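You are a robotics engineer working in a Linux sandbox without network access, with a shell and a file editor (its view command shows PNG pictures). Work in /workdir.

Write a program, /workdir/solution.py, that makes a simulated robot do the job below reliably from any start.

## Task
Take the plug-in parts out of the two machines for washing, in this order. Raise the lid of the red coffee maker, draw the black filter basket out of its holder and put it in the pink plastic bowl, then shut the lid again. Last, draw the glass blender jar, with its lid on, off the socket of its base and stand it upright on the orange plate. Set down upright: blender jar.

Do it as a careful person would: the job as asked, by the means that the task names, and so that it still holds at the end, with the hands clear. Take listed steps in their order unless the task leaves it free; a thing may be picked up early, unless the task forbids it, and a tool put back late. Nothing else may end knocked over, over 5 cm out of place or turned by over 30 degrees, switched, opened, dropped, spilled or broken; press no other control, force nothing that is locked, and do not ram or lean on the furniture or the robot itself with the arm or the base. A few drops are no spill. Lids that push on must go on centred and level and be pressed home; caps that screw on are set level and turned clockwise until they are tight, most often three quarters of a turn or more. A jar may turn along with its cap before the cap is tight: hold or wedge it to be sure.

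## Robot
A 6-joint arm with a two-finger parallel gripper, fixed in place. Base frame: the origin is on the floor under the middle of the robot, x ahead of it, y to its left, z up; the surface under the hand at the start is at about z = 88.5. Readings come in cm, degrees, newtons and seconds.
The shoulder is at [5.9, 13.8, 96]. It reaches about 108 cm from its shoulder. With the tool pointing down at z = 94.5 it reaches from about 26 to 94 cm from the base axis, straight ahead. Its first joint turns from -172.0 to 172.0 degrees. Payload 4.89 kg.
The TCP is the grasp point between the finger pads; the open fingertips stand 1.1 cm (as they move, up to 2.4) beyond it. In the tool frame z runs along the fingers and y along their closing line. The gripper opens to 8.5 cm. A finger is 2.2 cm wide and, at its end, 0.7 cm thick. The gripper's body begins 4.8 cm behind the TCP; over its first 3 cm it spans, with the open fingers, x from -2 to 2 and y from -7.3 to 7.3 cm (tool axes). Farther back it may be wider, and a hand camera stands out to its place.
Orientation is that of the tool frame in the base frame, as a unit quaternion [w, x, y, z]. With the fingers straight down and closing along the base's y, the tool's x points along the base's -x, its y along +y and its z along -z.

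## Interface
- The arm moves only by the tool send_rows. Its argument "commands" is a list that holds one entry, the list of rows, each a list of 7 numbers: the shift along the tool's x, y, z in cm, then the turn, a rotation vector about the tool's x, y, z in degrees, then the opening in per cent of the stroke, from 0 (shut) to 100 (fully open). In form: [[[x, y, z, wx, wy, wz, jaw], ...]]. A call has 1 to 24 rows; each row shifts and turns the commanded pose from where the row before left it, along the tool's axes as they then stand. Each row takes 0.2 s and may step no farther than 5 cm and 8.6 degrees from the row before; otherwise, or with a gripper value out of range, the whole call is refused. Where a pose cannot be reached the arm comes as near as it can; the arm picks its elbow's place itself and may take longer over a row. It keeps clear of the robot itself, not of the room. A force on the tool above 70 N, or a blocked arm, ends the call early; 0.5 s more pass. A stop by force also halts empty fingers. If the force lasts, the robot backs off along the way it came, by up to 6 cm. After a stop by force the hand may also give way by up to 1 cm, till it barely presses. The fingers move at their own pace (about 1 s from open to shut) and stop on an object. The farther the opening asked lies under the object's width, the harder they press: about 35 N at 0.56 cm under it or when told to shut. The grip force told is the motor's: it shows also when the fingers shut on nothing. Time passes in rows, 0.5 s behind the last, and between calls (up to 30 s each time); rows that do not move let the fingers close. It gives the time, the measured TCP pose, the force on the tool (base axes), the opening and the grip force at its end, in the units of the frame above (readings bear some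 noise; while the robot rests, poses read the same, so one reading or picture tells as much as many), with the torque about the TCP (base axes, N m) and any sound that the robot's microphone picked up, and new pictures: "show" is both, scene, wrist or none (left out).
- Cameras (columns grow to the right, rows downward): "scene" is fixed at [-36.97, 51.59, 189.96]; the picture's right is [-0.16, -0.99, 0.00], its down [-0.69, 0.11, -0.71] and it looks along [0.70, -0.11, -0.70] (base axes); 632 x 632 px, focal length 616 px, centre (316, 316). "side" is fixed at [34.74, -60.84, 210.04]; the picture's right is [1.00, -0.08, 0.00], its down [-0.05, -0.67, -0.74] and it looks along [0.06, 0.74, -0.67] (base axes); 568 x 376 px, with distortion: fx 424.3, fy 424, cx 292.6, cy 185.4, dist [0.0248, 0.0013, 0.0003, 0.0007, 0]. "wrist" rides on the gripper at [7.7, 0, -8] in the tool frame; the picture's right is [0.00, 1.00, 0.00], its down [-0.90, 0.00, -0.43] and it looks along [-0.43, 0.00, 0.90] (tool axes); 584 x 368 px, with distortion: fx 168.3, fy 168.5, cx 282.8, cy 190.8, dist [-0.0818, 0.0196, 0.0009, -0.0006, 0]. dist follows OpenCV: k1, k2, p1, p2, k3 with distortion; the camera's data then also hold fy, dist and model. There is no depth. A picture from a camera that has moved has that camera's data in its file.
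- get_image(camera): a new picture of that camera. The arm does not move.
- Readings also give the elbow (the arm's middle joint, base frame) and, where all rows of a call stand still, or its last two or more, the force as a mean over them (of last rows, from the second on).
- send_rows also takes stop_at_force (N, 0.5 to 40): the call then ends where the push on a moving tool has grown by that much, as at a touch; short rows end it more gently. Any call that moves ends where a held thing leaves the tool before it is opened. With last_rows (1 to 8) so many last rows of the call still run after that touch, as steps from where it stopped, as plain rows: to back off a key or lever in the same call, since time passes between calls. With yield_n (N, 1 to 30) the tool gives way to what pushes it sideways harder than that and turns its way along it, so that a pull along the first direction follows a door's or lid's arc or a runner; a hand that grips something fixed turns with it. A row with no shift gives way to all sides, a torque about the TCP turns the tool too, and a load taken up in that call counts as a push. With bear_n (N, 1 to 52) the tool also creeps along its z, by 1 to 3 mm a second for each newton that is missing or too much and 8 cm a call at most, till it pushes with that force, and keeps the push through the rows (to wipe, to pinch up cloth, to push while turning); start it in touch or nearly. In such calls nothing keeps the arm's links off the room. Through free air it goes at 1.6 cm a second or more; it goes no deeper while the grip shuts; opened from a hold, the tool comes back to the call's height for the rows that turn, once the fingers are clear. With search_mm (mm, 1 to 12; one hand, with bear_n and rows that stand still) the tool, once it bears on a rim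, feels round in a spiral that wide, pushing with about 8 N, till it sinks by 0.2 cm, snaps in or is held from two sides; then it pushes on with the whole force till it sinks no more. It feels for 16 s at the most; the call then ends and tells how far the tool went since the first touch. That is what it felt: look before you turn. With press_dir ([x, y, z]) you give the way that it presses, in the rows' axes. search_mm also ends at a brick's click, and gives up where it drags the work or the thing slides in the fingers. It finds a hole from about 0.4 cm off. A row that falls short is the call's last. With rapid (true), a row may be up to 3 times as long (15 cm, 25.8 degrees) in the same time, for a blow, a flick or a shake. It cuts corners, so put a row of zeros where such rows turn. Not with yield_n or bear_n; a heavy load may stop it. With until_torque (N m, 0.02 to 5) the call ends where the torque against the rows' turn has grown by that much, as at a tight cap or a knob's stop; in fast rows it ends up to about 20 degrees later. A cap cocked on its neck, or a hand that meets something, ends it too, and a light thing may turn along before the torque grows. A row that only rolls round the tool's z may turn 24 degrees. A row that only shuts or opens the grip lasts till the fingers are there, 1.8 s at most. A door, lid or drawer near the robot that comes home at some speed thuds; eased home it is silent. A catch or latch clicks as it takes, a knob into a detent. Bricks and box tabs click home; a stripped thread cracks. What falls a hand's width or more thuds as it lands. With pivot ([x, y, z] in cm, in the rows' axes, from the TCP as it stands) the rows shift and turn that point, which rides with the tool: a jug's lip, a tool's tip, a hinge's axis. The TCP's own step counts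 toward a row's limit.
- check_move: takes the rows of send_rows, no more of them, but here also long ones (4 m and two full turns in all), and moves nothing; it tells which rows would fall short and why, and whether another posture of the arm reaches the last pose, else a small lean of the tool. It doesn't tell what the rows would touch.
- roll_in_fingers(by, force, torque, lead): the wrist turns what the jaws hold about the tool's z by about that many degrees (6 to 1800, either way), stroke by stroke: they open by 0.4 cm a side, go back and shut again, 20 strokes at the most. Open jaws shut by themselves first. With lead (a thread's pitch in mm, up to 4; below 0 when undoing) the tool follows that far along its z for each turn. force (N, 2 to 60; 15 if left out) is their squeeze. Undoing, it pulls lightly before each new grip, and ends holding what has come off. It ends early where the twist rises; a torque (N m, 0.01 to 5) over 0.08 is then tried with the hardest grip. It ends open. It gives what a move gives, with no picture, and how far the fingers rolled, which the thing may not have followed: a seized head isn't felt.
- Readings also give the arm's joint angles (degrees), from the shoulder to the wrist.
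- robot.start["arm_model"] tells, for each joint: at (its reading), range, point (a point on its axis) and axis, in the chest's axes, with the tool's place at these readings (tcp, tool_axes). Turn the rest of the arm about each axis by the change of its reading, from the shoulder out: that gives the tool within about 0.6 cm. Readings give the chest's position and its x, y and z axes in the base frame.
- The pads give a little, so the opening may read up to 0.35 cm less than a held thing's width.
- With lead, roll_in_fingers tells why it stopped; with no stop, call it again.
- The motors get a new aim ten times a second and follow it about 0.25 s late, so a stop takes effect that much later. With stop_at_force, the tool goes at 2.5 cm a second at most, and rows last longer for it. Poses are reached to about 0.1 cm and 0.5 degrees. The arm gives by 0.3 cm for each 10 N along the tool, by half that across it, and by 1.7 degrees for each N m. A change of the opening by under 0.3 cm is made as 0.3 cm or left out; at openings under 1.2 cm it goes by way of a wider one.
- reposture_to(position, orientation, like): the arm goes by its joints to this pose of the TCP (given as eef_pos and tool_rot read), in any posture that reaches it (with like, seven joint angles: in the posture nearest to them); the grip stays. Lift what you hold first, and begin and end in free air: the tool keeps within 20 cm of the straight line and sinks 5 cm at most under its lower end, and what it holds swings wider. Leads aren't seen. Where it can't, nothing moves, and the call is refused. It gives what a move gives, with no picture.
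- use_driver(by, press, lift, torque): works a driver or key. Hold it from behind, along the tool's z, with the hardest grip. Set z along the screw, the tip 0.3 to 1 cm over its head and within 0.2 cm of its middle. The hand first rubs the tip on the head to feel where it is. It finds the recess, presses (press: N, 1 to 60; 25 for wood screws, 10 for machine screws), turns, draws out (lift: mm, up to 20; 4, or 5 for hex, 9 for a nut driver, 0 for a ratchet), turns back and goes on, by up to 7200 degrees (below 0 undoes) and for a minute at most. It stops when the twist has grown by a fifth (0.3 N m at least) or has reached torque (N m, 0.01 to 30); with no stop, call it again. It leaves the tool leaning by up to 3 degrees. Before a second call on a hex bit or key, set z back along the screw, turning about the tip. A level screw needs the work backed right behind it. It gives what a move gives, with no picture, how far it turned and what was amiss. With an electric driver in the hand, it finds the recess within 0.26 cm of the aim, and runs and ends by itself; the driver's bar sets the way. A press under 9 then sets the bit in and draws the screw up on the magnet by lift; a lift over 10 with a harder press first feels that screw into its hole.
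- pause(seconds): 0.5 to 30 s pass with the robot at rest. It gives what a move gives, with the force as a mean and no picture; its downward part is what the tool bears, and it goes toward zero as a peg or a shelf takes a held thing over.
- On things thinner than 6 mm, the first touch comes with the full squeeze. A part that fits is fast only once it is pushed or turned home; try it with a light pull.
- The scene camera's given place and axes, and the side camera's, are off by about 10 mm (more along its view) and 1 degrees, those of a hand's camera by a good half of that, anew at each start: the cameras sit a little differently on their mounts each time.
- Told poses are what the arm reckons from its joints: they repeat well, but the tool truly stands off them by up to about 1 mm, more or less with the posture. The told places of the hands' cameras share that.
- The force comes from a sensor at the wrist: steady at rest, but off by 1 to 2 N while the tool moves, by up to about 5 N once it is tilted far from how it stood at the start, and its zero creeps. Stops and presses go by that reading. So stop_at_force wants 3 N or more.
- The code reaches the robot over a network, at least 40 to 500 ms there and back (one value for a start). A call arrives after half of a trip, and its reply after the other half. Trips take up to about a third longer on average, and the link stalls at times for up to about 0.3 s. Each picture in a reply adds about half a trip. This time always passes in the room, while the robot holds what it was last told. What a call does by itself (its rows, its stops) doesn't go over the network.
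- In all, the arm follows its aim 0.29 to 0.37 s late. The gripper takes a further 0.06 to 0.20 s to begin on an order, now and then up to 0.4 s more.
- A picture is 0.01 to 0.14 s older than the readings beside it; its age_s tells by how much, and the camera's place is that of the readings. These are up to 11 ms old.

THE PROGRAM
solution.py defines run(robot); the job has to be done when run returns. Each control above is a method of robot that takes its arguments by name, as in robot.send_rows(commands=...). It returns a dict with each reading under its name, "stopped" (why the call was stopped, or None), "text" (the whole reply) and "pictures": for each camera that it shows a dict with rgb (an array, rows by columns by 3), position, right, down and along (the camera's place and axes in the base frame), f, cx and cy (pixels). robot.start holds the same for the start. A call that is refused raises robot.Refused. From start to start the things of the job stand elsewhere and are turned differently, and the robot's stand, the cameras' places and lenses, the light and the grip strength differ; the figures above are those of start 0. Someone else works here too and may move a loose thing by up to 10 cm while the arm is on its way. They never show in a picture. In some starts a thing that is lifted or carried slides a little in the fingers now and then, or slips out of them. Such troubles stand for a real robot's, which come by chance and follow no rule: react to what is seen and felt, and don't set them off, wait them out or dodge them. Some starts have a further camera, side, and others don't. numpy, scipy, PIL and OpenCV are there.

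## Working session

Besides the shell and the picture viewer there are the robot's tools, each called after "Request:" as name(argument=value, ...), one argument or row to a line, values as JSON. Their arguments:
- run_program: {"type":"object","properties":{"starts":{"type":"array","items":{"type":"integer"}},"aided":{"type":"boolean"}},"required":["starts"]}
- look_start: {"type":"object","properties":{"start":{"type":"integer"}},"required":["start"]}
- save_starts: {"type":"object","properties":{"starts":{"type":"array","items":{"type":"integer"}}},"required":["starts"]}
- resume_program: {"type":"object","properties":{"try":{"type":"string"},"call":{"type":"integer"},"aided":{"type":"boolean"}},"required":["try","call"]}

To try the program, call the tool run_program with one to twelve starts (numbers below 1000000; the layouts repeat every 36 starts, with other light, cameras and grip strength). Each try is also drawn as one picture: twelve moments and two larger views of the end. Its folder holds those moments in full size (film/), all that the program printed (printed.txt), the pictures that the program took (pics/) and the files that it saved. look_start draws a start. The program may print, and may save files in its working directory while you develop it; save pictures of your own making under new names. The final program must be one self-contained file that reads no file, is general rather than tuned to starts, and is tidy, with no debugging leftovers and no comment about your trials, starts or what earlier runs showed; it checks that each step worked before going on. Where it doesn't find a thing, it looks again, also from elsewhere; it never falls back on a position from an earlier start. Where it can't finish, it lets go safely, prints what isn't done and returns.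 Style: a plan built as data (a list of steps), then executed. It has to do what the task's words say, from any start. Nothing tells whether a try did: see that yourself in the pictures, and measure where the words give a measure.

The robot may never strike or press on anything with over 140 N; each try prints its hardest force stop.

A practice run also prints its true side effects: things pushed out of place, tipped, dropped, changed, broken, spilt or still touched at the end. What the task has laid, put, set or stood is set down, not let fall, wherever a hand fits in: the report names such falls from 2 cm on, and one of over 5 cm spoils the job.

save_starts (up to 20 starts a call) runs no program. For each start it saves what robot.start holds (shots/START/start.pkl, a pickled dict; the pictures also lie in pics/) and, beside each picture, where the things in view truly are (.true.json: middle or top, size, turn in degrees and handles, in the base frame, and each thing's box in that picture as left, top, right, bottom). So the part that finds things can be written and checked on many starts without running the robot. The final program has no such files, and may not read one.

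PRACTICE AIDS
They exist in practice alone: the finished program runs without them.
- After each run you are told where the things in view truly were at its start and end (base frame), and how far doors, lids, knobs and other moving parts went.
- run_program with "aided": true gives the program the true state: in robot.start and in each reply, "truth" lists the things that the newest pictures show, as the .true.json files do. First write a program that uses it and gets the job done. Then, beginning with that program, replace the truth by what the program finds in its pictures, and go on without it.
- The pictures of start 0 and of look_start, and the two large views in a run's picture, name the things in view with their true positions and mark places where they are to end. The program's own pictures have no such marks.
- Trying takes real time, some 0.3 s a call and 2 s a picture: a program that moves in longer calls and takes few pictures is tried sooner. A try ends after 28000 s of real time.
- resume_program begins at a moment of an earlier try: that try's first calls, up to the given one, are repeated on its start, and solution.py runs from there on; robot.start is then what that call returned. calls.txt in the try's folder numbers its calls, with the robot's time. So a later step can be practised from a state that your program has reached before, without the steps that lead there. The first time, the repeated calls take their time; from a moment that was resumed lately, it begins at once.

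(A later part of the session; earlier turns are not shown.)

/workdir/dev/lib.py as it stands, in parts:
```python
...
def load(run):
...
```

Request:
run_program(
  starts=[5004,5006,5007,5013,5024,5005,5008,5009,5010,5011,5012,5014],
)

```text
start 5004: the program ran to its end; ended at 251 s after 113 calls; force stops 0; side effects: none; picture: runs/032_start5004/film.png
truly, at the start (base frame, cm): coffee maker lid middle [73.4, 54.7, 120.2], turned to 8.8 degrees (shut 0.0, open 82.0); filter basket middle [71.4, 52.3, 113.0], turned -39.0 degrees; plastic bowl middle [56.7, 11.6, 91.8], turned -127.0 degrees; blender jar middle [39.7, 92.4, 113.8], turned 153.0 degrees; plastic plate middle [17.1, 51.8, 89.5], turned -154.0 degrees; crockery cupboard middle door middle [43.7, 38.4, 178.5], turned to 70.0 degrees (shut 0.0, open 100.0)
truly, at the end (base frame, cm): coffee maker lid middle [73.2, 54.6, 118.7], turned to -0.0 degrees (shut 0.0, open 82.0); filter basket middle [56.7, 11.7, 94.1], turned -39.0 degrees; plastic bowl middle [56.7, 11.6, 91.8], turned -127.0 degrees; blender jar middle [15.8, 52.8, 101.0], turned 155.0 degrees; plastic plate middle [17.1, 51.8, 89.5], turned -154.0 degrees; blender lid middle [17.5, 51.9, 113.6], turned -25.0 degrees; blender rotor middle [17.5, 52.0, 92.7], turned to 0.0 degrees (shut 0.0, open 360.0); coffee carafe middle [68.2, 53.0, 99.6], turned 167.0 degrees; coffee maker switch middle [64.2, 47.0, 90.3], slid to -0.0 (shut 0.0, open 0.3); moka pot top middle [58.7, 73.1, 102.9], turned 15.0 degrees
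truly, parts that move: coffee maker lid turns from 0 (shut) to 82 (open) degrees: 8.8 at the start, -0 to 78.9 on the way, -0 at the end; crockery cupboard middle door turns from 0 (shut) to 100 (open) degrees: 70 at the start, 70 to 70 on the way, 70 at the end; coffee maker switch slides from 0 (shut) to 3 (open) mm: -0 at the start, -0 to -0 on the way, -0 at the end; squeezer arm turns from 0 (shut) to 130 (open) degrees: 0 at the start, 0 to 0 on the way, 0 at the end; cutlery chest upper drawer slides from 0 (shut) to 380 (open) mm: 0 at the start, 0 to 0 on the way, 0 at the end; sandwich maker lid turns from 0 (shut) to 100 (open) degrees: -0 at the start, -0 to -0 on the way, -0 at the end; microwave power dial turns from 0 (shut) to 140 (open) degrees: 0 at the start, 0 to 0 on the way, 0 at the end; microwave time dial turns from 0 (shut) to 240 (open) degrees: -0 at the start, -0 to -0 on the way, -0 at the end
Done: bring the hand down to the counter
Done: find the machines, the bowl and the plate
Done: measure the coffee maker
Done: raise the coffee maker's lid
Done: put the filter basket in the bowl
Done: shut the coffee maker's lid
Done: stand the blender jar on the plate

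start 5006: the program ran to its end; ended at 268 s after 121 calls; force stops 0; side effects: none; picture: runs/032_start5006/film.png
truly, at the start (base frame, cm): coffee maker lid middle [73.4, 47.7, 120.2], turned to 8.8 degrees (shut 0.0, open 82.0); filter basket middle [71.4, 45.2, 113.0], turned -39.0 degrees; plastic bowl middle [39.5, 13.2, 91.8], turned -20.0 degrees; blender jar middle [39.7, 85.3, 113.8], turned 153.0 degrees; plastic plate middle [18.7, 41.5, 89.5], turned -45.0 degrees
truly, at the end (base frame, cm): coffee maker lid middle [73.2, 47.5, 118.7], turned to -0.0 degrees (shut 0.0, open 82.0); filter basket middle [39.6, 13.2, 94.1], turned 2.0 degrees; plastic bowl middle [39.5, 13.2, 91.8], turned -20.0 degrees; blender jar middle [18.0, 42.9, 101.0], turned 128.0 degrees; plastic plate middle [18.7, 41.5, 89.5], turned -45.0 degrees; blender lid middle [19.2, 41.4, 113.6], turned -52.0 degrees; blender rotor middle [19.2, 41.4, 92.7], turned to 0.0 degrees (shut 0.0, open 360.0); coffee carafe middle [68.2, 45.8, 99.6], turned 167.0 degrees; moka pot top middle [58.7, 66.1, 102.9], turned 15.0 degrees; coffee maker switch middle [64.2, 39.9, 90.3], slid to -0.0 (shut 0.0, open 0.3)
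truly, parts that move: coffee maker lid turns from 0 (shut) to 82 (open) degrees: 8.8 at the start, -0 to 78.2 on the way, -0 at the end; coffee maker switch slides from 0 (shut) to 3 (open) mm: -0 at the start, -0 to -0 on the way, -0 at the end; blender dial turns from 0 (shut) to 120 (open) degrees: 0 at the start, 0 to 0 on the way, 0 at the end; microwave power dial turns from 0 (shut) to 140 (open) degrees: 0 at the start, 0 to 0 on the way, 0 at the end; blender rotor turns from 0 (shut) to 360 (open) degrees: 0 at the start, 0 to 0 on the way, 0 at the end; squeezer arm turns from 0 (shut) to 130 (open) degrees: 0 at the start, 0 to 0 on the way, 0 at the end; cutlery chest upper drawer slides from 0 (shut) to 380 (open) mm: 0 at the start, 0 to 0 on the way, 0 at the end; microwave time dial turns from 0 (shut) to 240 (open) degrees: -0 at the start, -0 to -0 on the way, -0 at the end
Done: bring the hand down to the counter
Done: find the machines, the bowl and the plate
Done: measure the coffee maker
Done: raise the coffee maker's lid
Done: put the filter basket in the bowl
Done: shut the coffee maker's lid
Done: stand the blender jar on the plate

start 5007: the program ran to its end; ended at 276 s after 113 calls; force stops 0; side effects: none; picture: runs/032_start5007/film.png
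truly, at the start (base frame, cm): coffee maker lid middle [77.0, 44.1, 120.2], turned to 8.8 degrees (shut 0.0, open 82.0); filter basket middle [74.9, 41.7, 113.0], turned -39.0 degrees; plastic bowl middle [54.0, 11.0, 91.8], turned -103.0 degrees; blender jar middle [43.3, 81.8, 113.8], turned 153.0 degrees; plastic plate middle [21.6, 55.2, 89.5], turned -5.0 degrees
truly, at the end (base frame, cm): coffee maker lid middle [76.8, 44.0, 118.7], turned to -0.0 degrees (shut 0.0, open 82.0); filter basket middle [54.0, 10.9, 94.1], turned -38.0 degrees; plastic bowl middle [54.0, 11.0, 91.8], turned -103.0 degrees; blender jar middle [20.0, 56.2, 101.0], turned 158.0 degrees; plastic plate middle [21.6, 55.2, 89.5], turned -5.0 degrees; blender lid middle [21.8, 55.5, 113.6], turned -22.0 degrees; blender rotor middle [21.8, 55.5, 92.7], turned to -0.0 degrees (shut 0.0, open 360.0); moka pot top middle [62.3, 62.5, 102.9], turned 15.0 degrees; coffee carafe middle [71.8, 42.3, 99.6], turned 167.0 degrees; blender dial middle [41.5, 74.2, 94.9], turned to 0.0 degrees (shut 0.0, open 120.0); moka pot middle [60.3, 62.0, 92.5], turned 15.0 degrees; microwave power dial middle [22.9, 79.7, 106.3], turned to 0.0 degrees (shut 0.0, open 140.0); coffee maker switch middle [67.8, 36.4, 90.3], slid to -0.0 (shut 0.0, open 0.3); strainer middle [72.4, 68.3, 119.7], turned -45.0 degrees
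truly, parts that move: coffee maker lid turns from 0 (shut) to 82 (open) degrees: 8.8 at the start, -0 to 78.6 on the way, -0 at the end; microwave power dial turns from 0 (shut) to 140 (open) degrees: 0 at the start, 0 to 0 on the way, 0 at the end; microwave time dial turns from 0 (shut) to 240 (open) degrees: -0 at the start, -0 to -0 on the way, -0 at the end; coffee maker switch slides from 0 (shut) to 3 (open) mm: -0 at the start, -0 to -0 on the way, -0 at the end; squeezer arm turns from 0 (shut) to 130 (open) degrees: 0 at the start, 0 to 0 on the way, 0 at the end; cutlery chest upper drawer slides from 0 (shut) to 380 (open) mm: 0 at the start, 0 to 0 on the way, 0 at the end; microwave start button slides from 0 (shut) to 3 (open) mm: -0 at the start, -0 to -0 on the way, -0 at the end; microwave stop button slides from 0 (shut) to 3 (open) mm: -0 at the start, -0 to -0 on the way, -0 at the end
Done: bring the hand down to the counter
Done: find the machines, the bowl and the plate
Done: measure the coffee maker
Done: raise the coffee maker's lid
Done: put the filter basket in the bowl
Done: shut the coffee maker's lid
Done: stand the blender jar on the plate

start 5013: the program ran to its end; ended at 330 s after 122 calls; force stops 0; side effects: none; picture: runs/032_start5013/film.png
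truly, at the start (base frame, cm): coffee maker lid middle [44.1, -69.9, 120.2], turned to 8.8 degrees (shut 0.0, open 82.0); filter basket middle [41.7, -67.9, 113.0], turned -129.0 degrees; plastic bowl middle [14.4, -53.2, 91.8], turned 160.0 degrees; blender jar middle [81.8, -36.2, 113.8], turned 63.0 degrees; plastic plate middle [33.9, -21.8, 89.5], turned 138.0 degrees; coffee cup middle [68.4, -36.1, 158.8], turned -144.0 degrees; crockery cupboard middle door middle [27.8, -40.2, 178.5], turned to 70.0 degrees (shut 0.0, open 100.0)
truly, at the end (base frame, cm): coffee maker lid middle [44.0, -69.8, 118.7], turned to -0.0 degrees (shut 0.0, open 82.0); filter basket middle [14.7, -52.9, 94.1], turned 132.0 degrees; plastic bowl middle [14.5, -53.1, 91.8], turned 160.0 degrees; blender jar middle [36.1, -21.5, 101.0], turned 22.0 degrees; plastic plate middle [33.9, -21.8, 89.5], turned 138.0 degrees; blender lid middle [34.4, -22.2, 113.6], turned -158.0 degrees; coffee carafe middle [42.4, -64.8, 99.6], turned 76.0 degrees; blender rotor middle [34.4, -22.2, 92.7], turned to 0.0 degrees (shut 0.0, open 360.0); coffee maker switch middle [36.5, -60.7, 90.3], slid to -0.0 (shut 0.0, open 0.3); moka pot top middle [62.5, -55.2, 102.9], turned -75.0 degrees; coffee maker middle [43.4, -69.3, 103.3], turned -129.0 degrees
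truly, parts that move: coffee maker lid turns from 0 (shut) to 82 (open) degrees: 8.8 at the start, -0 to 79.3 on the way, -0 at the end; crockery cupboard middle door turns from 0 (shut) to 100 (open) degrees: 70 at the start, 70 to 70 on the way, 70 at the end; microwave power dial turns from 0 (shut) to 140 (open) degrees: 0 at the start, 0 to 0 on the way, 0 at the end; microwave time dial turns from 0 (shut) to 240 (open) degrees: -0 at the start, -0 to -0 on the way, -0 at the end; blender dial turns from 0 (shut) to 120 (open) degrees: 0 at the start, 0 to 0 on the way, 0 at the end; blender rotor turns from 0 (shut) to 360 (open) degrees: 0 at the start, 0 to 0 on the way, 0 at the end; microwave start button slides from 0 (shut) to 3 (open) mm: -0 at the start, -0 to -0 on the way, -0 at the end; microwave stop button slides from 0 (shut) to 3 (open) mm: -0 at the start, -0 to -0 on the way, -0 at the end
Done: bring the hand down to the counter
Done: find the machines, the bowl and the plate
Done: measure the coffee maker
Done: raise the coffee maker's lid
Done: put the filter basket in the bowl
Done: shut the coffee maker's lid
Done: stand the blender jar on the plate

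start 5024: the program ran to its end; ended at 273 s after 113 calls; force stops 0; side effects: none; picture: runs/032_start5024/film.png
truly, at the start (base frame, cm): coffee maker lid middle [47.7, -66.3, 120.2], turned to 8.8 degrees (shut 0.0, open 82.0); filter basket middle [45.2, -64.3, 113.0], turned -129.0 degrees; plastic bowl middle [19.0, -50.0, 91.8], turned -114.0 degrees; blender jar middle [85.3, -32.6, 113.8], turned 63.0 degrees; plastic plate middle [56.1, -19.3, 89.5], turned 153.0 degrees; microwave door middle [86.9, 8.3, 102.5], turned to 0.0 degrees (shut 0.0, open 95.0)
truly, at the end (base frame, cm): coffee maker lid middle [47.6, -66.1, 118.7], turned to -0.0 degrees (shut 0.0, open 82.0); filter basket middle [19.1, -50.0, 94.1], turned 151.0 degrees; plastic bowl middle [19.0, -50.0, 91.8], turned -114.0 degrees; blender jar middle [57.2, -18.2, 101.0], turned 57.0 degrees; plastic plate middle [56.1, -19.3, 89.5], turned 153.0 degrees; blender lid middle [56.2, -19.8, 113.6], turned -123.0 degrees; blender rotor middle [56.2, -19.7, 92.7], turned to 0.0 degrees (shut 0.0, open 360.0); moka pot top middle [66.1, -51.6, 102.9], turned -75.0 degrees; coffee carafe middle [45.9, -61.1, 99.6], turned 77.0 degrees; coffee maker switch middle [39.9, -57.1, 90.3], slid to -0.0 (shut 0.0, open 0.3); moka pot middle [65.5, -49.7, 92.5], turned -75.0 degrees; strainer middle [71.8, -61.8, 119.7], turned -135.0 degrees; coffee maker middle [46.9, -65.6, 103.3], turned -128.0 degrees; blender dial middle [77.8, -30.9, 94.9], turned to 0.0 degrees (shut 0.0, open 120.0); strainer middle [82.5, -51.2, 119.1], turned -135.0 degrees
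truly, parts that move: coffee maker lid turns from 0 (shut) to 82 (open) degrees: 8.8 at the start, -0 to 79.6 on the way, -0 at the end; microwave door turns from 0 (shut) to 95 (open) degrees: 0 at the start, 0 to 0 on the way, 0 at the end; microwave power dial turns from 0 (shut) to 140 (open) degrees: 0 at the start, 0 to 0 on the way, 0 at the end; microwave time dial turns from 0 (shut) to 240 (open) degrees: -0 at the start, -0 to -0 on the way, -0 at the end; blender dial turns from 0 (shut) to 120 (open) degrees: 0 at the start, 0 to 0 on the way, 0 at the end; blender rotor turns from 0 (shut) to 360 (open) degrees: 0 at the start, 0 to 0 on the way, 0 at the end; oven knob turns from 0 (shut) to 190 (open) degrees: 0 at the start, 0 to 0 on the way, 0 at the end; coffee maker switch slides from 0 (shut) to 3 (open) mm: -0 at the start, -0 to -0 on the way, -0 at the end
Done: bring the hand down to the counter
Done: find the machines, the bowl and the plate
Done: measure the coffee maker
Done: raise the coffee maker's lid
Done: put the filter basket in the bowl
Done: shut the coffee maker's lid
Done: stand the blender jar on the plate

start 5005: the program ran to its end; ended at 263 s after 111 calls; force stops 0; side effects: none; picture: runs/032_start5005/film.png
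truly, at the start (base frame, cm): coffee maker lid middle [85.6, -18.2, 120.2], turned to 8.8 degrees (shut 0.0, open 82.0); filter basket middle [82.5, -18.5, 113.0], turned -84.0 degrees; plastic bowl middle [53.3, -8.6, 91.8], turned -16.0 degrees; blender jar middle [88.4, 32.3, 113.8], turned 108.0 degrees; plastic plate middle [48.8, 18.6, 89.5], turned -77.0 degrees; crockery cupboard middle door middle [53.1, -8.7, 178.5], turned to 70.0 degrees (shut 0.0, open 100.0)
truly, at the end (base frame, cm): coffee maker lid middle [85.4, -18.1, 118.7], turned to -0.0 degrees (shut 0.0, open 82.0); filter basket middle [53.3, -8.6, 94.1], turned -83.0 degrees; plastic bowl middle [53.3, -8.6, 91.8], turned -16.0 degrees; blender jar middle [49.1, 20.3, 101.0], turned 80.0 degrees; plastic plate middle [48.8, 18.6, 89.5], turned -77.0 degrees; blender lid middle [48.8, 18.5, 113.6], turned -100.0 degrees; blender rotor middle [48.8, 18.5, 92.7], turned to 0.0 degrees (shut 0.0, open 360.0); coffee carafe middle [80.7, -15.8, 99.6], turned 122.0 degrees; moka pot top middle [88.2, 5.2, 102.9], turned -30.0 degrees; coffee maker switch middle [73.6, -17.1, 90.3], slid to -0.0 (shut 0.0, open 0.3); moka pot middle [86.5, 6.2, 92.5], turned -30.0 degrees; coffee maker middle [84.6, -18.2, 103.3], turned -83.0 degrees; strainer middle [99.5, 2.1, 119.7], turned -90.0 degrees
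truly, parts that move: coffee maker lid turns from 0 (shut) to 82 (open) degrees: 8.8 at the start, -0 to 78.3 on the way, -0 at the end; crockery cupboard middle door turns from 0 (shut) to 100 (open) degrees: 70 at the start, 70 to 70 on the way, 70 at the end; microwave power dial turns from 0 (shut) to 140 (open) degrees: 0 at the start, 0 to 0 on the way, 0 at the end; blender dial turns from 0 (shut) to 120 (open) degrees: 0 at the start, 0 to 0 on the way, 0 at the end; blender rotor turns from 0 (shut) to 360 (open) degrees: 0 at the start, 0 to 0 on the way, 0 at the end; microwave time dial turns from 0 (shut) to 240 (open) degrees: -0 at the start, -0 to -0 on the way, -0 at the end; microwave door turns from 0 (shut) to 95 (open) degrees: 0 at the start, 0 to 0 on the way, 0 at the end; coffee maker switch slides from 0 (shut) to 3 (open) mm: -0 at the start, -0 to -0 on the way, -0 at the end
Done: bring the hand down to the counter
Done: find the machines, the bowl and the plate
Done: measure the coffee maker
Done: raise the coffee maker's lid
Done: put the filter basket in the bowl
Done: shut the coffee maker's lid
Done: stand the blender jar on the plate

start 5008: the program ran to its end; ended at 247 s after 113 calls; force stops 0; side effects: none; picture: runs/032_start5008/film.png
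truly, at the start (base frame, cm): coffee maker lid middle [85.6, -13.2, 120.2], turned to 8.8 degrees (shut 0.0, open 82.0); filter basket middle [82.5, -13.5, 113.0], turned -84.0 degrees; plastic bowl middle [37.5, -18.1, 91.8], turned 98.0 degrees; blender jar middle [88.4, 37.3, 113.8], turned 108.0 degrees; plastic plate middle [60.5, 15.4, 89.5], turned 49.0 degrees; crockery cupboard middle door middle [53.1, -3.7, 178.5], turned to 70.0 degrees (shut 0.0, open 100.0)
truly, at the end (base frame, cm): coffee maker lid middle [85.5, -13.1, 118.7], turned to -0.0 degrees (shut 0.0, open 82.0); filter basket middle [37.6, -18.0, 94.1], turned -43.0 degrees; plastic bowl middle [37.6, -18.1, 91.8], turned 98.0 degrees; blender jar middle [60.6, 17.4, 101.0], turned 109.0 degrees; plastic plate middle [60.5, 15.4, 89.5], turned 49.0 degrees; blender lid middle [61.2, 15.7, 113.6], turned -71.0 degrees; coffee carafe middle [80.7, -10.7, 99.6], turned 121.0 degrees; blender rotor middle [61.2, 15.7, 92.7], turned to 0.0 degrees (shut 0.0, open 360.0); coffee maker switch middle [73.7, -12.1, 90.3], slid to -0.0 (shut 0.0, open 0.3); moka pot top middle [88.2, 10.2, 102.9], turned -30.0 degrees; coffee maker middle [84.6, -13.2, 103.3], turned -83.0 degrees; moka pot middle [86.5, 11.2, 92.5], turned -30.0 degrees; strainer middle [99.5, 7.1, 119.7], turned -90.0 degrees
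truly, parts that move: coffee maker lid turns from 0 (shut) to 82 (open) degrees: 8.8 at the start, -0 to 78.5 on the way, -0 at the end; crockery cupboard middle door turns from 0 (shut) to 100 (open) degrees: 70 at the start, 70 to 70 on the way, 70 at the end; microwave power dial turns from 0 (shut) to 140 (open) degrees: 0 at the start, 0 to 0 on the way, 0 at the end; microwave time dial turns from 0 (shut) to 240 (open) degrees: -0 at the start, -0 to -0 on the way, -0 at the end; coffee maker switch slides from 0 (shut) to 3 (open) mm: -0 at the start, -0 to -0 on the way, -0 at the end; squeezer arm turns from 0 (shut) to 130 (open) degrees: 0 at the start, 0 to 0 on the way, 0 at the end; cutlery chest upper drawer slides from 0 (shut) to 380 (open) mm: 0 at the start, 0 to 0 on the way, 0 at the end; blender rotor turns from 0 (shut) to 360 (open) degrees: 0 at the start, 0 to 0 on the way, 0 at the end
Done: bring the hand down to the counter
Done: find the machines, the bowl and the plate
Done: measure the coffee maker
Done: raise the coffee maker's lid
Done: put the filter basket in the bowl
Done: shut the coffee maker's lid
Done: stand the blender jar on the plate

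start 5009: the program ran to its end; ended at 237 s after 111 calls; force stops 0; side effects: none; picture: runs/032_start5009/film.png
truly, at the start (base frame, cm): coffee maker lid middle [90.6, -18.2, 120.2], turned to 8.8 degrees (shut 0.0, open 82.0); filter basket middle [87.5, -18.5, 113.0], turned -84.0 degrees; plastic bowl middle [64.0, -20.9, 91.8], turned 70.0 degrees; blender jar middle [93.4, 32.3, 113.8], turned 108.0 degrees; plastic plate middle [44.5, 4.9, 89.5], turned 9.0 degrees
truly, at the end (base frame, cm): coffee maker lid middle [90.4, -18.2, 118.7], turned to -0.0 degrees (shut 0.0, open 82.0); filter basket middle [63.9, -20.9, 94.1], turned -83.0 degrees; plastic bowl middle [63.9, -20.9, 91.8], turned 70.0 degrees; blender jar middle [45.7, 6.8, 101.0], turned 64.0 degrees; plastic plate middle [44.5, 4.9, 89.5], turned 9.0 degrees; blender lid middle [44.9, 5.1, 113.6], turned -116.0 degrees; blender rotor middle [44.9, 5.1, 92.7], turned to 0.0 degrees (shut 0.0, open 360.0); coffee carafe middle [85.6, -15.8, 99.6], turned 122.0 degrees; coffee maker switch middle [78.6, -17.2, 90.3], slid to -0.0 (shut 0.0, open 0.3)
truly, parts that move: coffee maker lid turns from 0 (shut) to 82 (open) degrees: 8.8 at the start, -0 to 79.4 on the way, -0 at the end; microwave power dial turns from 0 (shut) to 140 (open) degrees: 0 at the start, 0 to 0 on the way, 0 at the end; microwave time dial turns from 0 (shut) to 240 (open) degrees: -0 at the start, -0 to -0 on the way, -0 at the end; coffee maker switch slides from 0 (shut) to 3 (open) mm: -0 at the start, -0 to -0 on the way, -0 at the end; squeezer arm turns from 0 (shut) to 130 (open) degrees: 0 at the start, 0 to 0 on the way, 0 at the end; sandwich maker lid turns from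 0 (shut) to 100 (open) degrees: -0 at the start, -0 to -0 on the way, -0 at the end; cutlery chest upper drawer slides from 0 (shut) to 380 (open) mm: 0 at the start, 0 to 0 on the way, 0 at the end; blender dial turns from 0 (shut) to 120 (open) degrees: 0 at the start, 0 to 0 on the way, 0 at the end
Done: bring the hand down to the counter
Done: find the machines, the bowl and the plate
Done: measure the coffee maker
Done: raise the coffee maker's lid
Done: put the filter basket in the bowl
Done: shut the coffee maker's lid
Done: stand the blender jar on the plate

start 5010: the program ran to its end; ended at 242 s after 111 calls; force stops 0; side effects: none; picture: runs/032_start5010/film.png
truly, at the start (base frame, cm): coffee maker lid middle [90.6, -13.2, 120.2], turned to 8.8 degrees (shut 0.0, open 82.0); filter basket middle [87.5, -13.5, 113.0], turned -84.0 degrees; plastic bowl middle [52.8, 5.0, 91.8], turned 83.0 degrees; blender jar middle [93.4, 37.3, 113.8], turned 108.0 degrees; plastic plate middle [70.1, 34.4, 89.5], turned -91.0 degrees; crockery cupboard middle door middle [58.1, -3.7, 178.5], turned to 70.0 degrees (shut 0.0, open 100.0)
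truly, at the end (base frame, cm): coffee maker lid middle [90.4, -13.1, 118.7], turned to -0.0 degrees (shut 0.0, open 82.0); filter basket middle [52.9, 5.0, 94.1], turned -64.0 degrees; plastic bowl middle [52.8, 5.0, 91.8], turned 83.0 degrees; blender jar middle [69.4, 35.9, 101.0], turned 107.0 degrees; plastic plate middle [70.1, 34.4, 89.5], turned -91.0 degrees; blender lid middle [70.0, 34.2, 113.6], turned -73.0 degrees; moka pot top middle [93.2, 10.2, 102.9], turned -30.0 degrees; coffee carafe middle [85.7, -10.8, 99.6], turned 122.0 degrees; blender rotor middle [70.0, 34.2, 92.7], turned to -0.0 degrees (shut 0.0, open 360.0); coffee maker switch middle [78.6, -12.1, 90.3], slid to -0.0 (shut 0.0, open 0.3); moka pot middle [91.5, 11.2, 92.5], turned -30.0 degrees; blender dial middle [86.8, 33.2, 94.9], turned to 0.0 degrees (shut 0.0, open 120.0); strainer middle [104.5, 7.1, 119.7], turned -90.0 degrees
truly, parts that move: coffee maker lid turns from 0 (shut) to 82 (open) degrees: 8.8 at the start, -0 to 79.3 on the way, -0 at the end; crockery cupboard middle door turns from 0 (shut) to 100 (open) degrees: 70 at the start, 70 to 70 on the way, 70 at the end; microwave power dial turns from 0 (shut) to 140 (open) degrees: 0 at the start, 0 to 0 on the way, 0 at the end; coffee maker switch slides from 0 (shut) to 3 (open) mm: -0 at the start, -0 to -0 on the way, -0 at the end; squeezer arm turns from 0 (shut) to 130 (open) degrees: 0 at the start, 0 to 0 on the way, 0 at the end; sandwich maker lid turns from 0 (shut) to 100 (open) degrees: -0 at the start, -0 to -0 on the way, -0 at the end; blender dial turns from 0 (shut) to 120 (open) degrees: 0 at the start, 0 to 0 on the way, 0 at the end; microwave time dial turns from 0 (shut) to 240 (open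) degrees: -0 at the start, -0 to -0 on the way, -0 at the end
Done: bring the hand down to the counter
Done: find the machines, the bowl and the plate
Done: measure the coffee maker
Done: raise the coffee maker's lid
Done: put the filter basket in the bowl
Done: shut the coffee maker's lid
Done: stand the blender jar on the plate

start 5011: the program ran to its end; ended at 263 s after 113 calls; force stops 0; side effects: none; picture: runs/032_start5011/film.png
truly, at the start (base frame, cm): coffee maker lid middle [85.6, -23.2, 120.2], turned to 8.8 degrees (shut 0.0, open 82.0); filter basket middle [82.5, -23.5, 113.0], turned -84.0 degrees; plastic bowl middle [54.1, -34.0, 91.8], turned 134.0 degrees; blender jar middle [88.4, 27.3, 113.8], turned 108.0 degrees; plastic plate middle [56.6, 10.2, 89.5], turned 6.0 degrees
truly, at the end (base frame, cm): coffee maker lid middle [85.5, -23.2, 118.7], turned to -0.0 degrees (shut 0.0, open 82.0); filter basket middle [54.0, -34.0, 94.1], turned -84.0 degrees; plastic bowl middle [54.0, -34.0, 91.8], turned 134.0 degrees; blender jar middle [56.9, 11.6, 101.0], turned 86.0 degrees; plastic plate middle [56.6, 10.2, 89.5], turned 6.0 degrees; blender lid middle [56.8, 9.8, 113.6], turned -94.0 degrees; blender rotor middle [56.8, 9.8, 92.7], turned to 0.0 degrees (shut 0.0, open 360.0); coffee carafe middle [80.7, -20.8, 99.6], turned 121.0 degrees; coffee maker switch middle [73.7, -22.1, 90.3], slid to -0.0 (shut 0.0, open 0.3); moka pot top middle [88.2, 0.2, 102.9], turned -30.0 degrees; coffee maker middle [84.6, -23.3, 103.3], turned -84.0 degrees; moka pot middle [86.5, 1.2, 92.5], turned -30.0 degrees; strainer middle [99.5, -2.9, 119.7], turned -90.0 degrees
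truly, parts that move: coffee maker lid turns from 0 (shut) to 82 (open) degrees: 8.8 at the start, -0 to 79.2 on the way, -0 at the end; microwave power dial turns from 0 (shut) to 140 (open) degrees: 0 at the start, 0 to 0 on the way, 0 at the end; microwave time dial turns from 0 (shut) to 240 (open) degrees: -0 at the start, -0 to -0 on the way, -0 at the end; microwave door turns from 0 (shut) to 95 (open) degrees: 0 at the start, 0 to 0 on the way, 0 at the end; microwave stop button slides from 0 (shut) to 3 (open) mm: -0 at the start, -0 to -0 on the way, -0 at the end; microwave start button slides from 0 (shut) to 3 (open) mm: -0 at the start, -0 to -0 on the way, -0 at the end; blender dial turns from 0 (shut) to 120 (open) degrees: 0 at the start, 0 to 0 on the way, 0 at the end; corner cupboard right door turns from 0 (shut) to 100 (open) degrees: 0 at the start, 0 to 0 on the way, 0 at the end
Done: bring the hand down to the counter
Done: find the machines, the bowl and the plate
Done: measure the coffee maker
Done: raise the coffee maker's lid
Done: put the filter basket in the bowl
Done: shut the coffee maker's lid
Done: stand the blender jar on the plate

start 5012: the program ran to its end; ended at 244 s after 113 calls; force stops 0; side effects: none; picture: runs/032_start5012/film.png
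truly, at the start (base frame, cm): coffee maker lid middle [85.6, -18.2, 120.2], turned to 8.8 degrees (shut 0.0, open 82.0); filter basket middle [82.5, -18.5, 113.0], turned -84.0 degrees; plastic bowl middle [56.6, -25.6, 91.8], turned -160.0 degrees; blender jar middle [88.4, 32.3, 113.8], turned 108.0 degrees; plastic plate middle [46.3, 18.6, 89.5], turned 68.0 degrees
truly, at the end (base frame, cm): coffee maker lid middle [85.4, -18.1, 118.7], turned to -0.0 degrees (shut 0.0, open 82.0); filter basket middle [56.7, -25.6, 94.1], turned -82.0 degrees; plastic bowl middle [56.7, -25.6, 91.8], turned -160.0 degrees; blender jar middle [47.0, 20.6, 101.0], turned 81.0 degrees; plastic plate middle [46.3, 18.6, 89.5], turned 68.0 degrees; blender lid middle [46.7, 18.8, 113.6], turned -99.0 degrees; blender rotor middle [46.7, 18.8, 92.7], turned to 0.0 degrees (shut 0.0, open 360.0); coffee carafe middle [80.7, -15.8, 99.6], turned 122.0 degrees; moka pot top middle [88.2, 5.2, 102.9], turned -30.0 degrees; coffee maker switch middle [73.6, -17.1, 90.3], slid to -0.0 (shut 0.0, open 0.3); moka pot middle [86.5, 6.2, 92.5], turned -30.0 degrees; coffee maker middle [84.6, -18.2, 103.3], turned -83.0 degrees
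truly, parts that move: coffee maker lid turns from 0 (shut) to 82 (open) degrees: 8.8 at the start, -0 to 78.9 on the way, -0 at the end; microwave power dial turns from 0 (shut) to 140 (open) degrees: 0 at the start, 0 to 0 on the way, 0 at the end; blender dial turns from 0 (shut) to 120 (open) degrees: 0 at the start, 0 to 0 on the way, 0 at the end; microwave time dial turns from 0 (shut) to 240 (open) degrees: -0 at the start, -0 to -0 on the way, -0 at the end; blender rotor turns from 0 (shut) to 360 (open) degrees: 0 at the start, 0 to 0 on the way, 0 at the end; microwave door turns from 0 (shut) to 95 (open) degrees: 0 at the start, 0 to 0 on the way, 0 at the end; coffee maker switch slides from 0 (shut) to 3 (open) mm: -0 at the start, -0 to -0 on the way, -0 at the end; squeezer arm turns from 0 (shut) to 130 (open) degrees: 0 at the start, 0 to 0 on the way, 0 at the end
Done: bring the hand down to the counter
Done: find the machines, the bowl and the plate
Done: measure the coffee maker
Done: raise the coffee maker's lid
Done: put the filter basket in the bowl
Done: shut the coffee maker's lid
Done: stand the blender jar on the plate

start 5014: the program ran to its end; ended at 282 s after 121 calls; force stops 0; side effects: none; picture: runs/032_start5014/film.png
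truly, at the start (base frame, cm): coffee maker lid middle [80.6, -18.2, 120.2], turned to 8.8 degrees (shut 0.0, open 82.0); filter basket middle [77.5, -18.5, 113.0], turned -84.0 degrees; plastic bowl middle [47.4, -34.0, 91.8], turned 67.0 degrees; blender jar middle [83.4, 32.3, 113.8], turned 108.0 degrees; plastic plate middle [48.4, -4.9, 89.5], turned -157.0 degrees; moka pot top middle [83.2, 5.2, 102.9], turned -30.0 degrees; coffee carafe middle [75.8, -15.8, 99.6], turned 121.0 degrees; moka pot middle [81.5, 6.2, 92.5], turned -30.0 degrees; coffee maker switch middle [68.8, -17.0, 90.3], slid to -0.0 (shut 0.0, open 0.3); coffee maker middle [79.7, -18.3, 103.3], turned -84.0 degrees; blender dial middle [76.8, 28.2, 94.9], turned to 0.0 degrees (shut 0.0, open 120.0); strainer middle [94.5, 2.1, 119.7], turned -90.0 degrees; strainer middle [94.6, 17.1, 119.1], turned -90.0 degrees; blender base middle [84.0, 30.5, 95.8], turned -72.0 degrees; coffee maker cord middle [93.2, -17.1, 89.3]; blender lid middle [84.0, 30.5, 126.4], turned -72.0 degrees
truly, at the end (base frame, cm): coffee maker lid middle [80.4, -18.1, 118.7], turned to -0.0 degrees (shut 0.0, open 82.0); filter basket middle [47.4, -34.0, 94.1], turned -82.0 degrees; plastic bowl middle [47.4, -34.0, 91.8], turned 67.0 degrees; blender jar middle [49.6, -3.5, 101.0], turned 53.0 degrees; plastic plate middle [48.4, -4.9, 89.5], turned -157.0 degrees; blender lid middle [48.4, -5.0, 113.6], turned -127.0 degrees; blender rotor middle [48.5, -5.0, 92.7], turned to 0.0 degrees (shut 0.0, open 360.0); coffee carafe middle [75.6, -15.8, 99.6], turned 122.0 degrees; coffee maker switch middle [68.6, -17.1, 90.3], slid to -0.0 (shut 0.0, open 0.3); coffee maker middle [79.5, -18.2, 103.3],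 turned -83.0 degrees
truly, parts that move: coffee maker lid turns from 0 (shut) to 82 (open) degrees: 8.8 at the start, -0 to 79 on the way, -0 at the end; coffee maker switch slides from 0 (shut) to 3 (open) mm: -0 at the start, -0 to -0 on the way, -0 at the end; blender dial turns from 0 (shut) to 120 (open) degrees: 0 at the start, 0 to 0 on the way, 0 at the end; microwave power dial turns from 0 (shut) to 140 (open) degrees: 0 at the start, 0 to 0 on the way, 0 at the end; microwave time dial turns from 0 (shut) to 240 (open) degrees: -0 at the start, -0 to -0 on the way, -0 at the end; microwave door turns from 0 (shut) to 95 (open) degrees: 0 at the start, 0 to 0 on the way, 0 at the end; microwave stop button slides from 0 (shut) to 3 (open) mm: -0 at the start, -0 to -0 on the way, -0 at the end; microwave start button slides from 0 (shut) to 3 (open) mm: -0 at the start, -0 to -0 on the way, -0 at the end
Done: bring the hand down to the counter
Done: find the machines, the bowl and the plate
Done: measure the coffee maker
Done: raise the coffee maker's lid
Done: put the filter basket in the bowl
Done: shut the coffee maker's lid
Done: stand the blender jar on the plate
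```

View /workdir/runs/032_start5013/film.png

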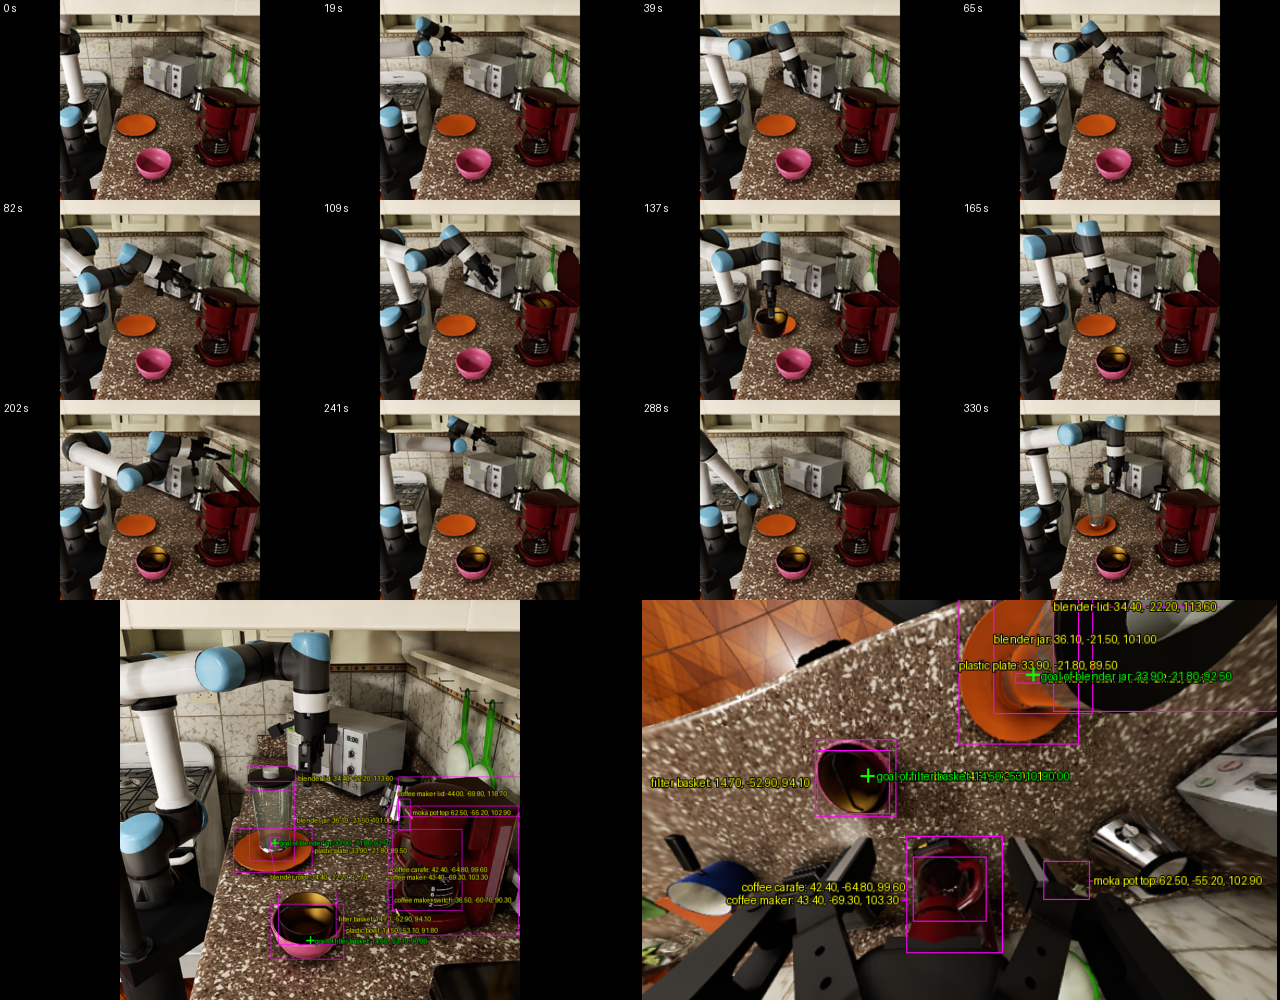

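```bash
cd /workdir; cat > /tmp/c.py <<'EOF'
import json,glob
for r in ('5006','5013','5014','5007'):
    P=[json.load(open(f))['position'] for f in sorted(glob.glob(f'/workdir/runs/032_start{r}/pics/*wrist.json'))[1:]]
    print(r,len(P),'pictures;',' '.join('%d,%d,%d'%tuple(round(x) for x in p) for p in P[4:11]),'| low views:',sum(p[2]<110 for p in P))
EOF
python /tmp/c.py
```

```text
5006 30 pictures; 36,-19,125 26,-36,125 45,-14,127 44,14,127 26,35,124 39,38,128 54,16,128 | low views: 2
5013 30 pictures; 36,-19,125 26,-36,124 44,-14,127 44,14,127 26,35,124 36,-22,128 15,-47,128 | low views: 2
5014 30 pictures; 40,11,125 26,35,124 45,14,127 45,-14,127 27,-35,125 51,1,128 45,-25,128 | low views: 2
5007 26 pictures; 40,11,125 42,36,128 56,14,128 47,25,128 59,22,123 61,25,130 68,33,126 | low views: 2
```

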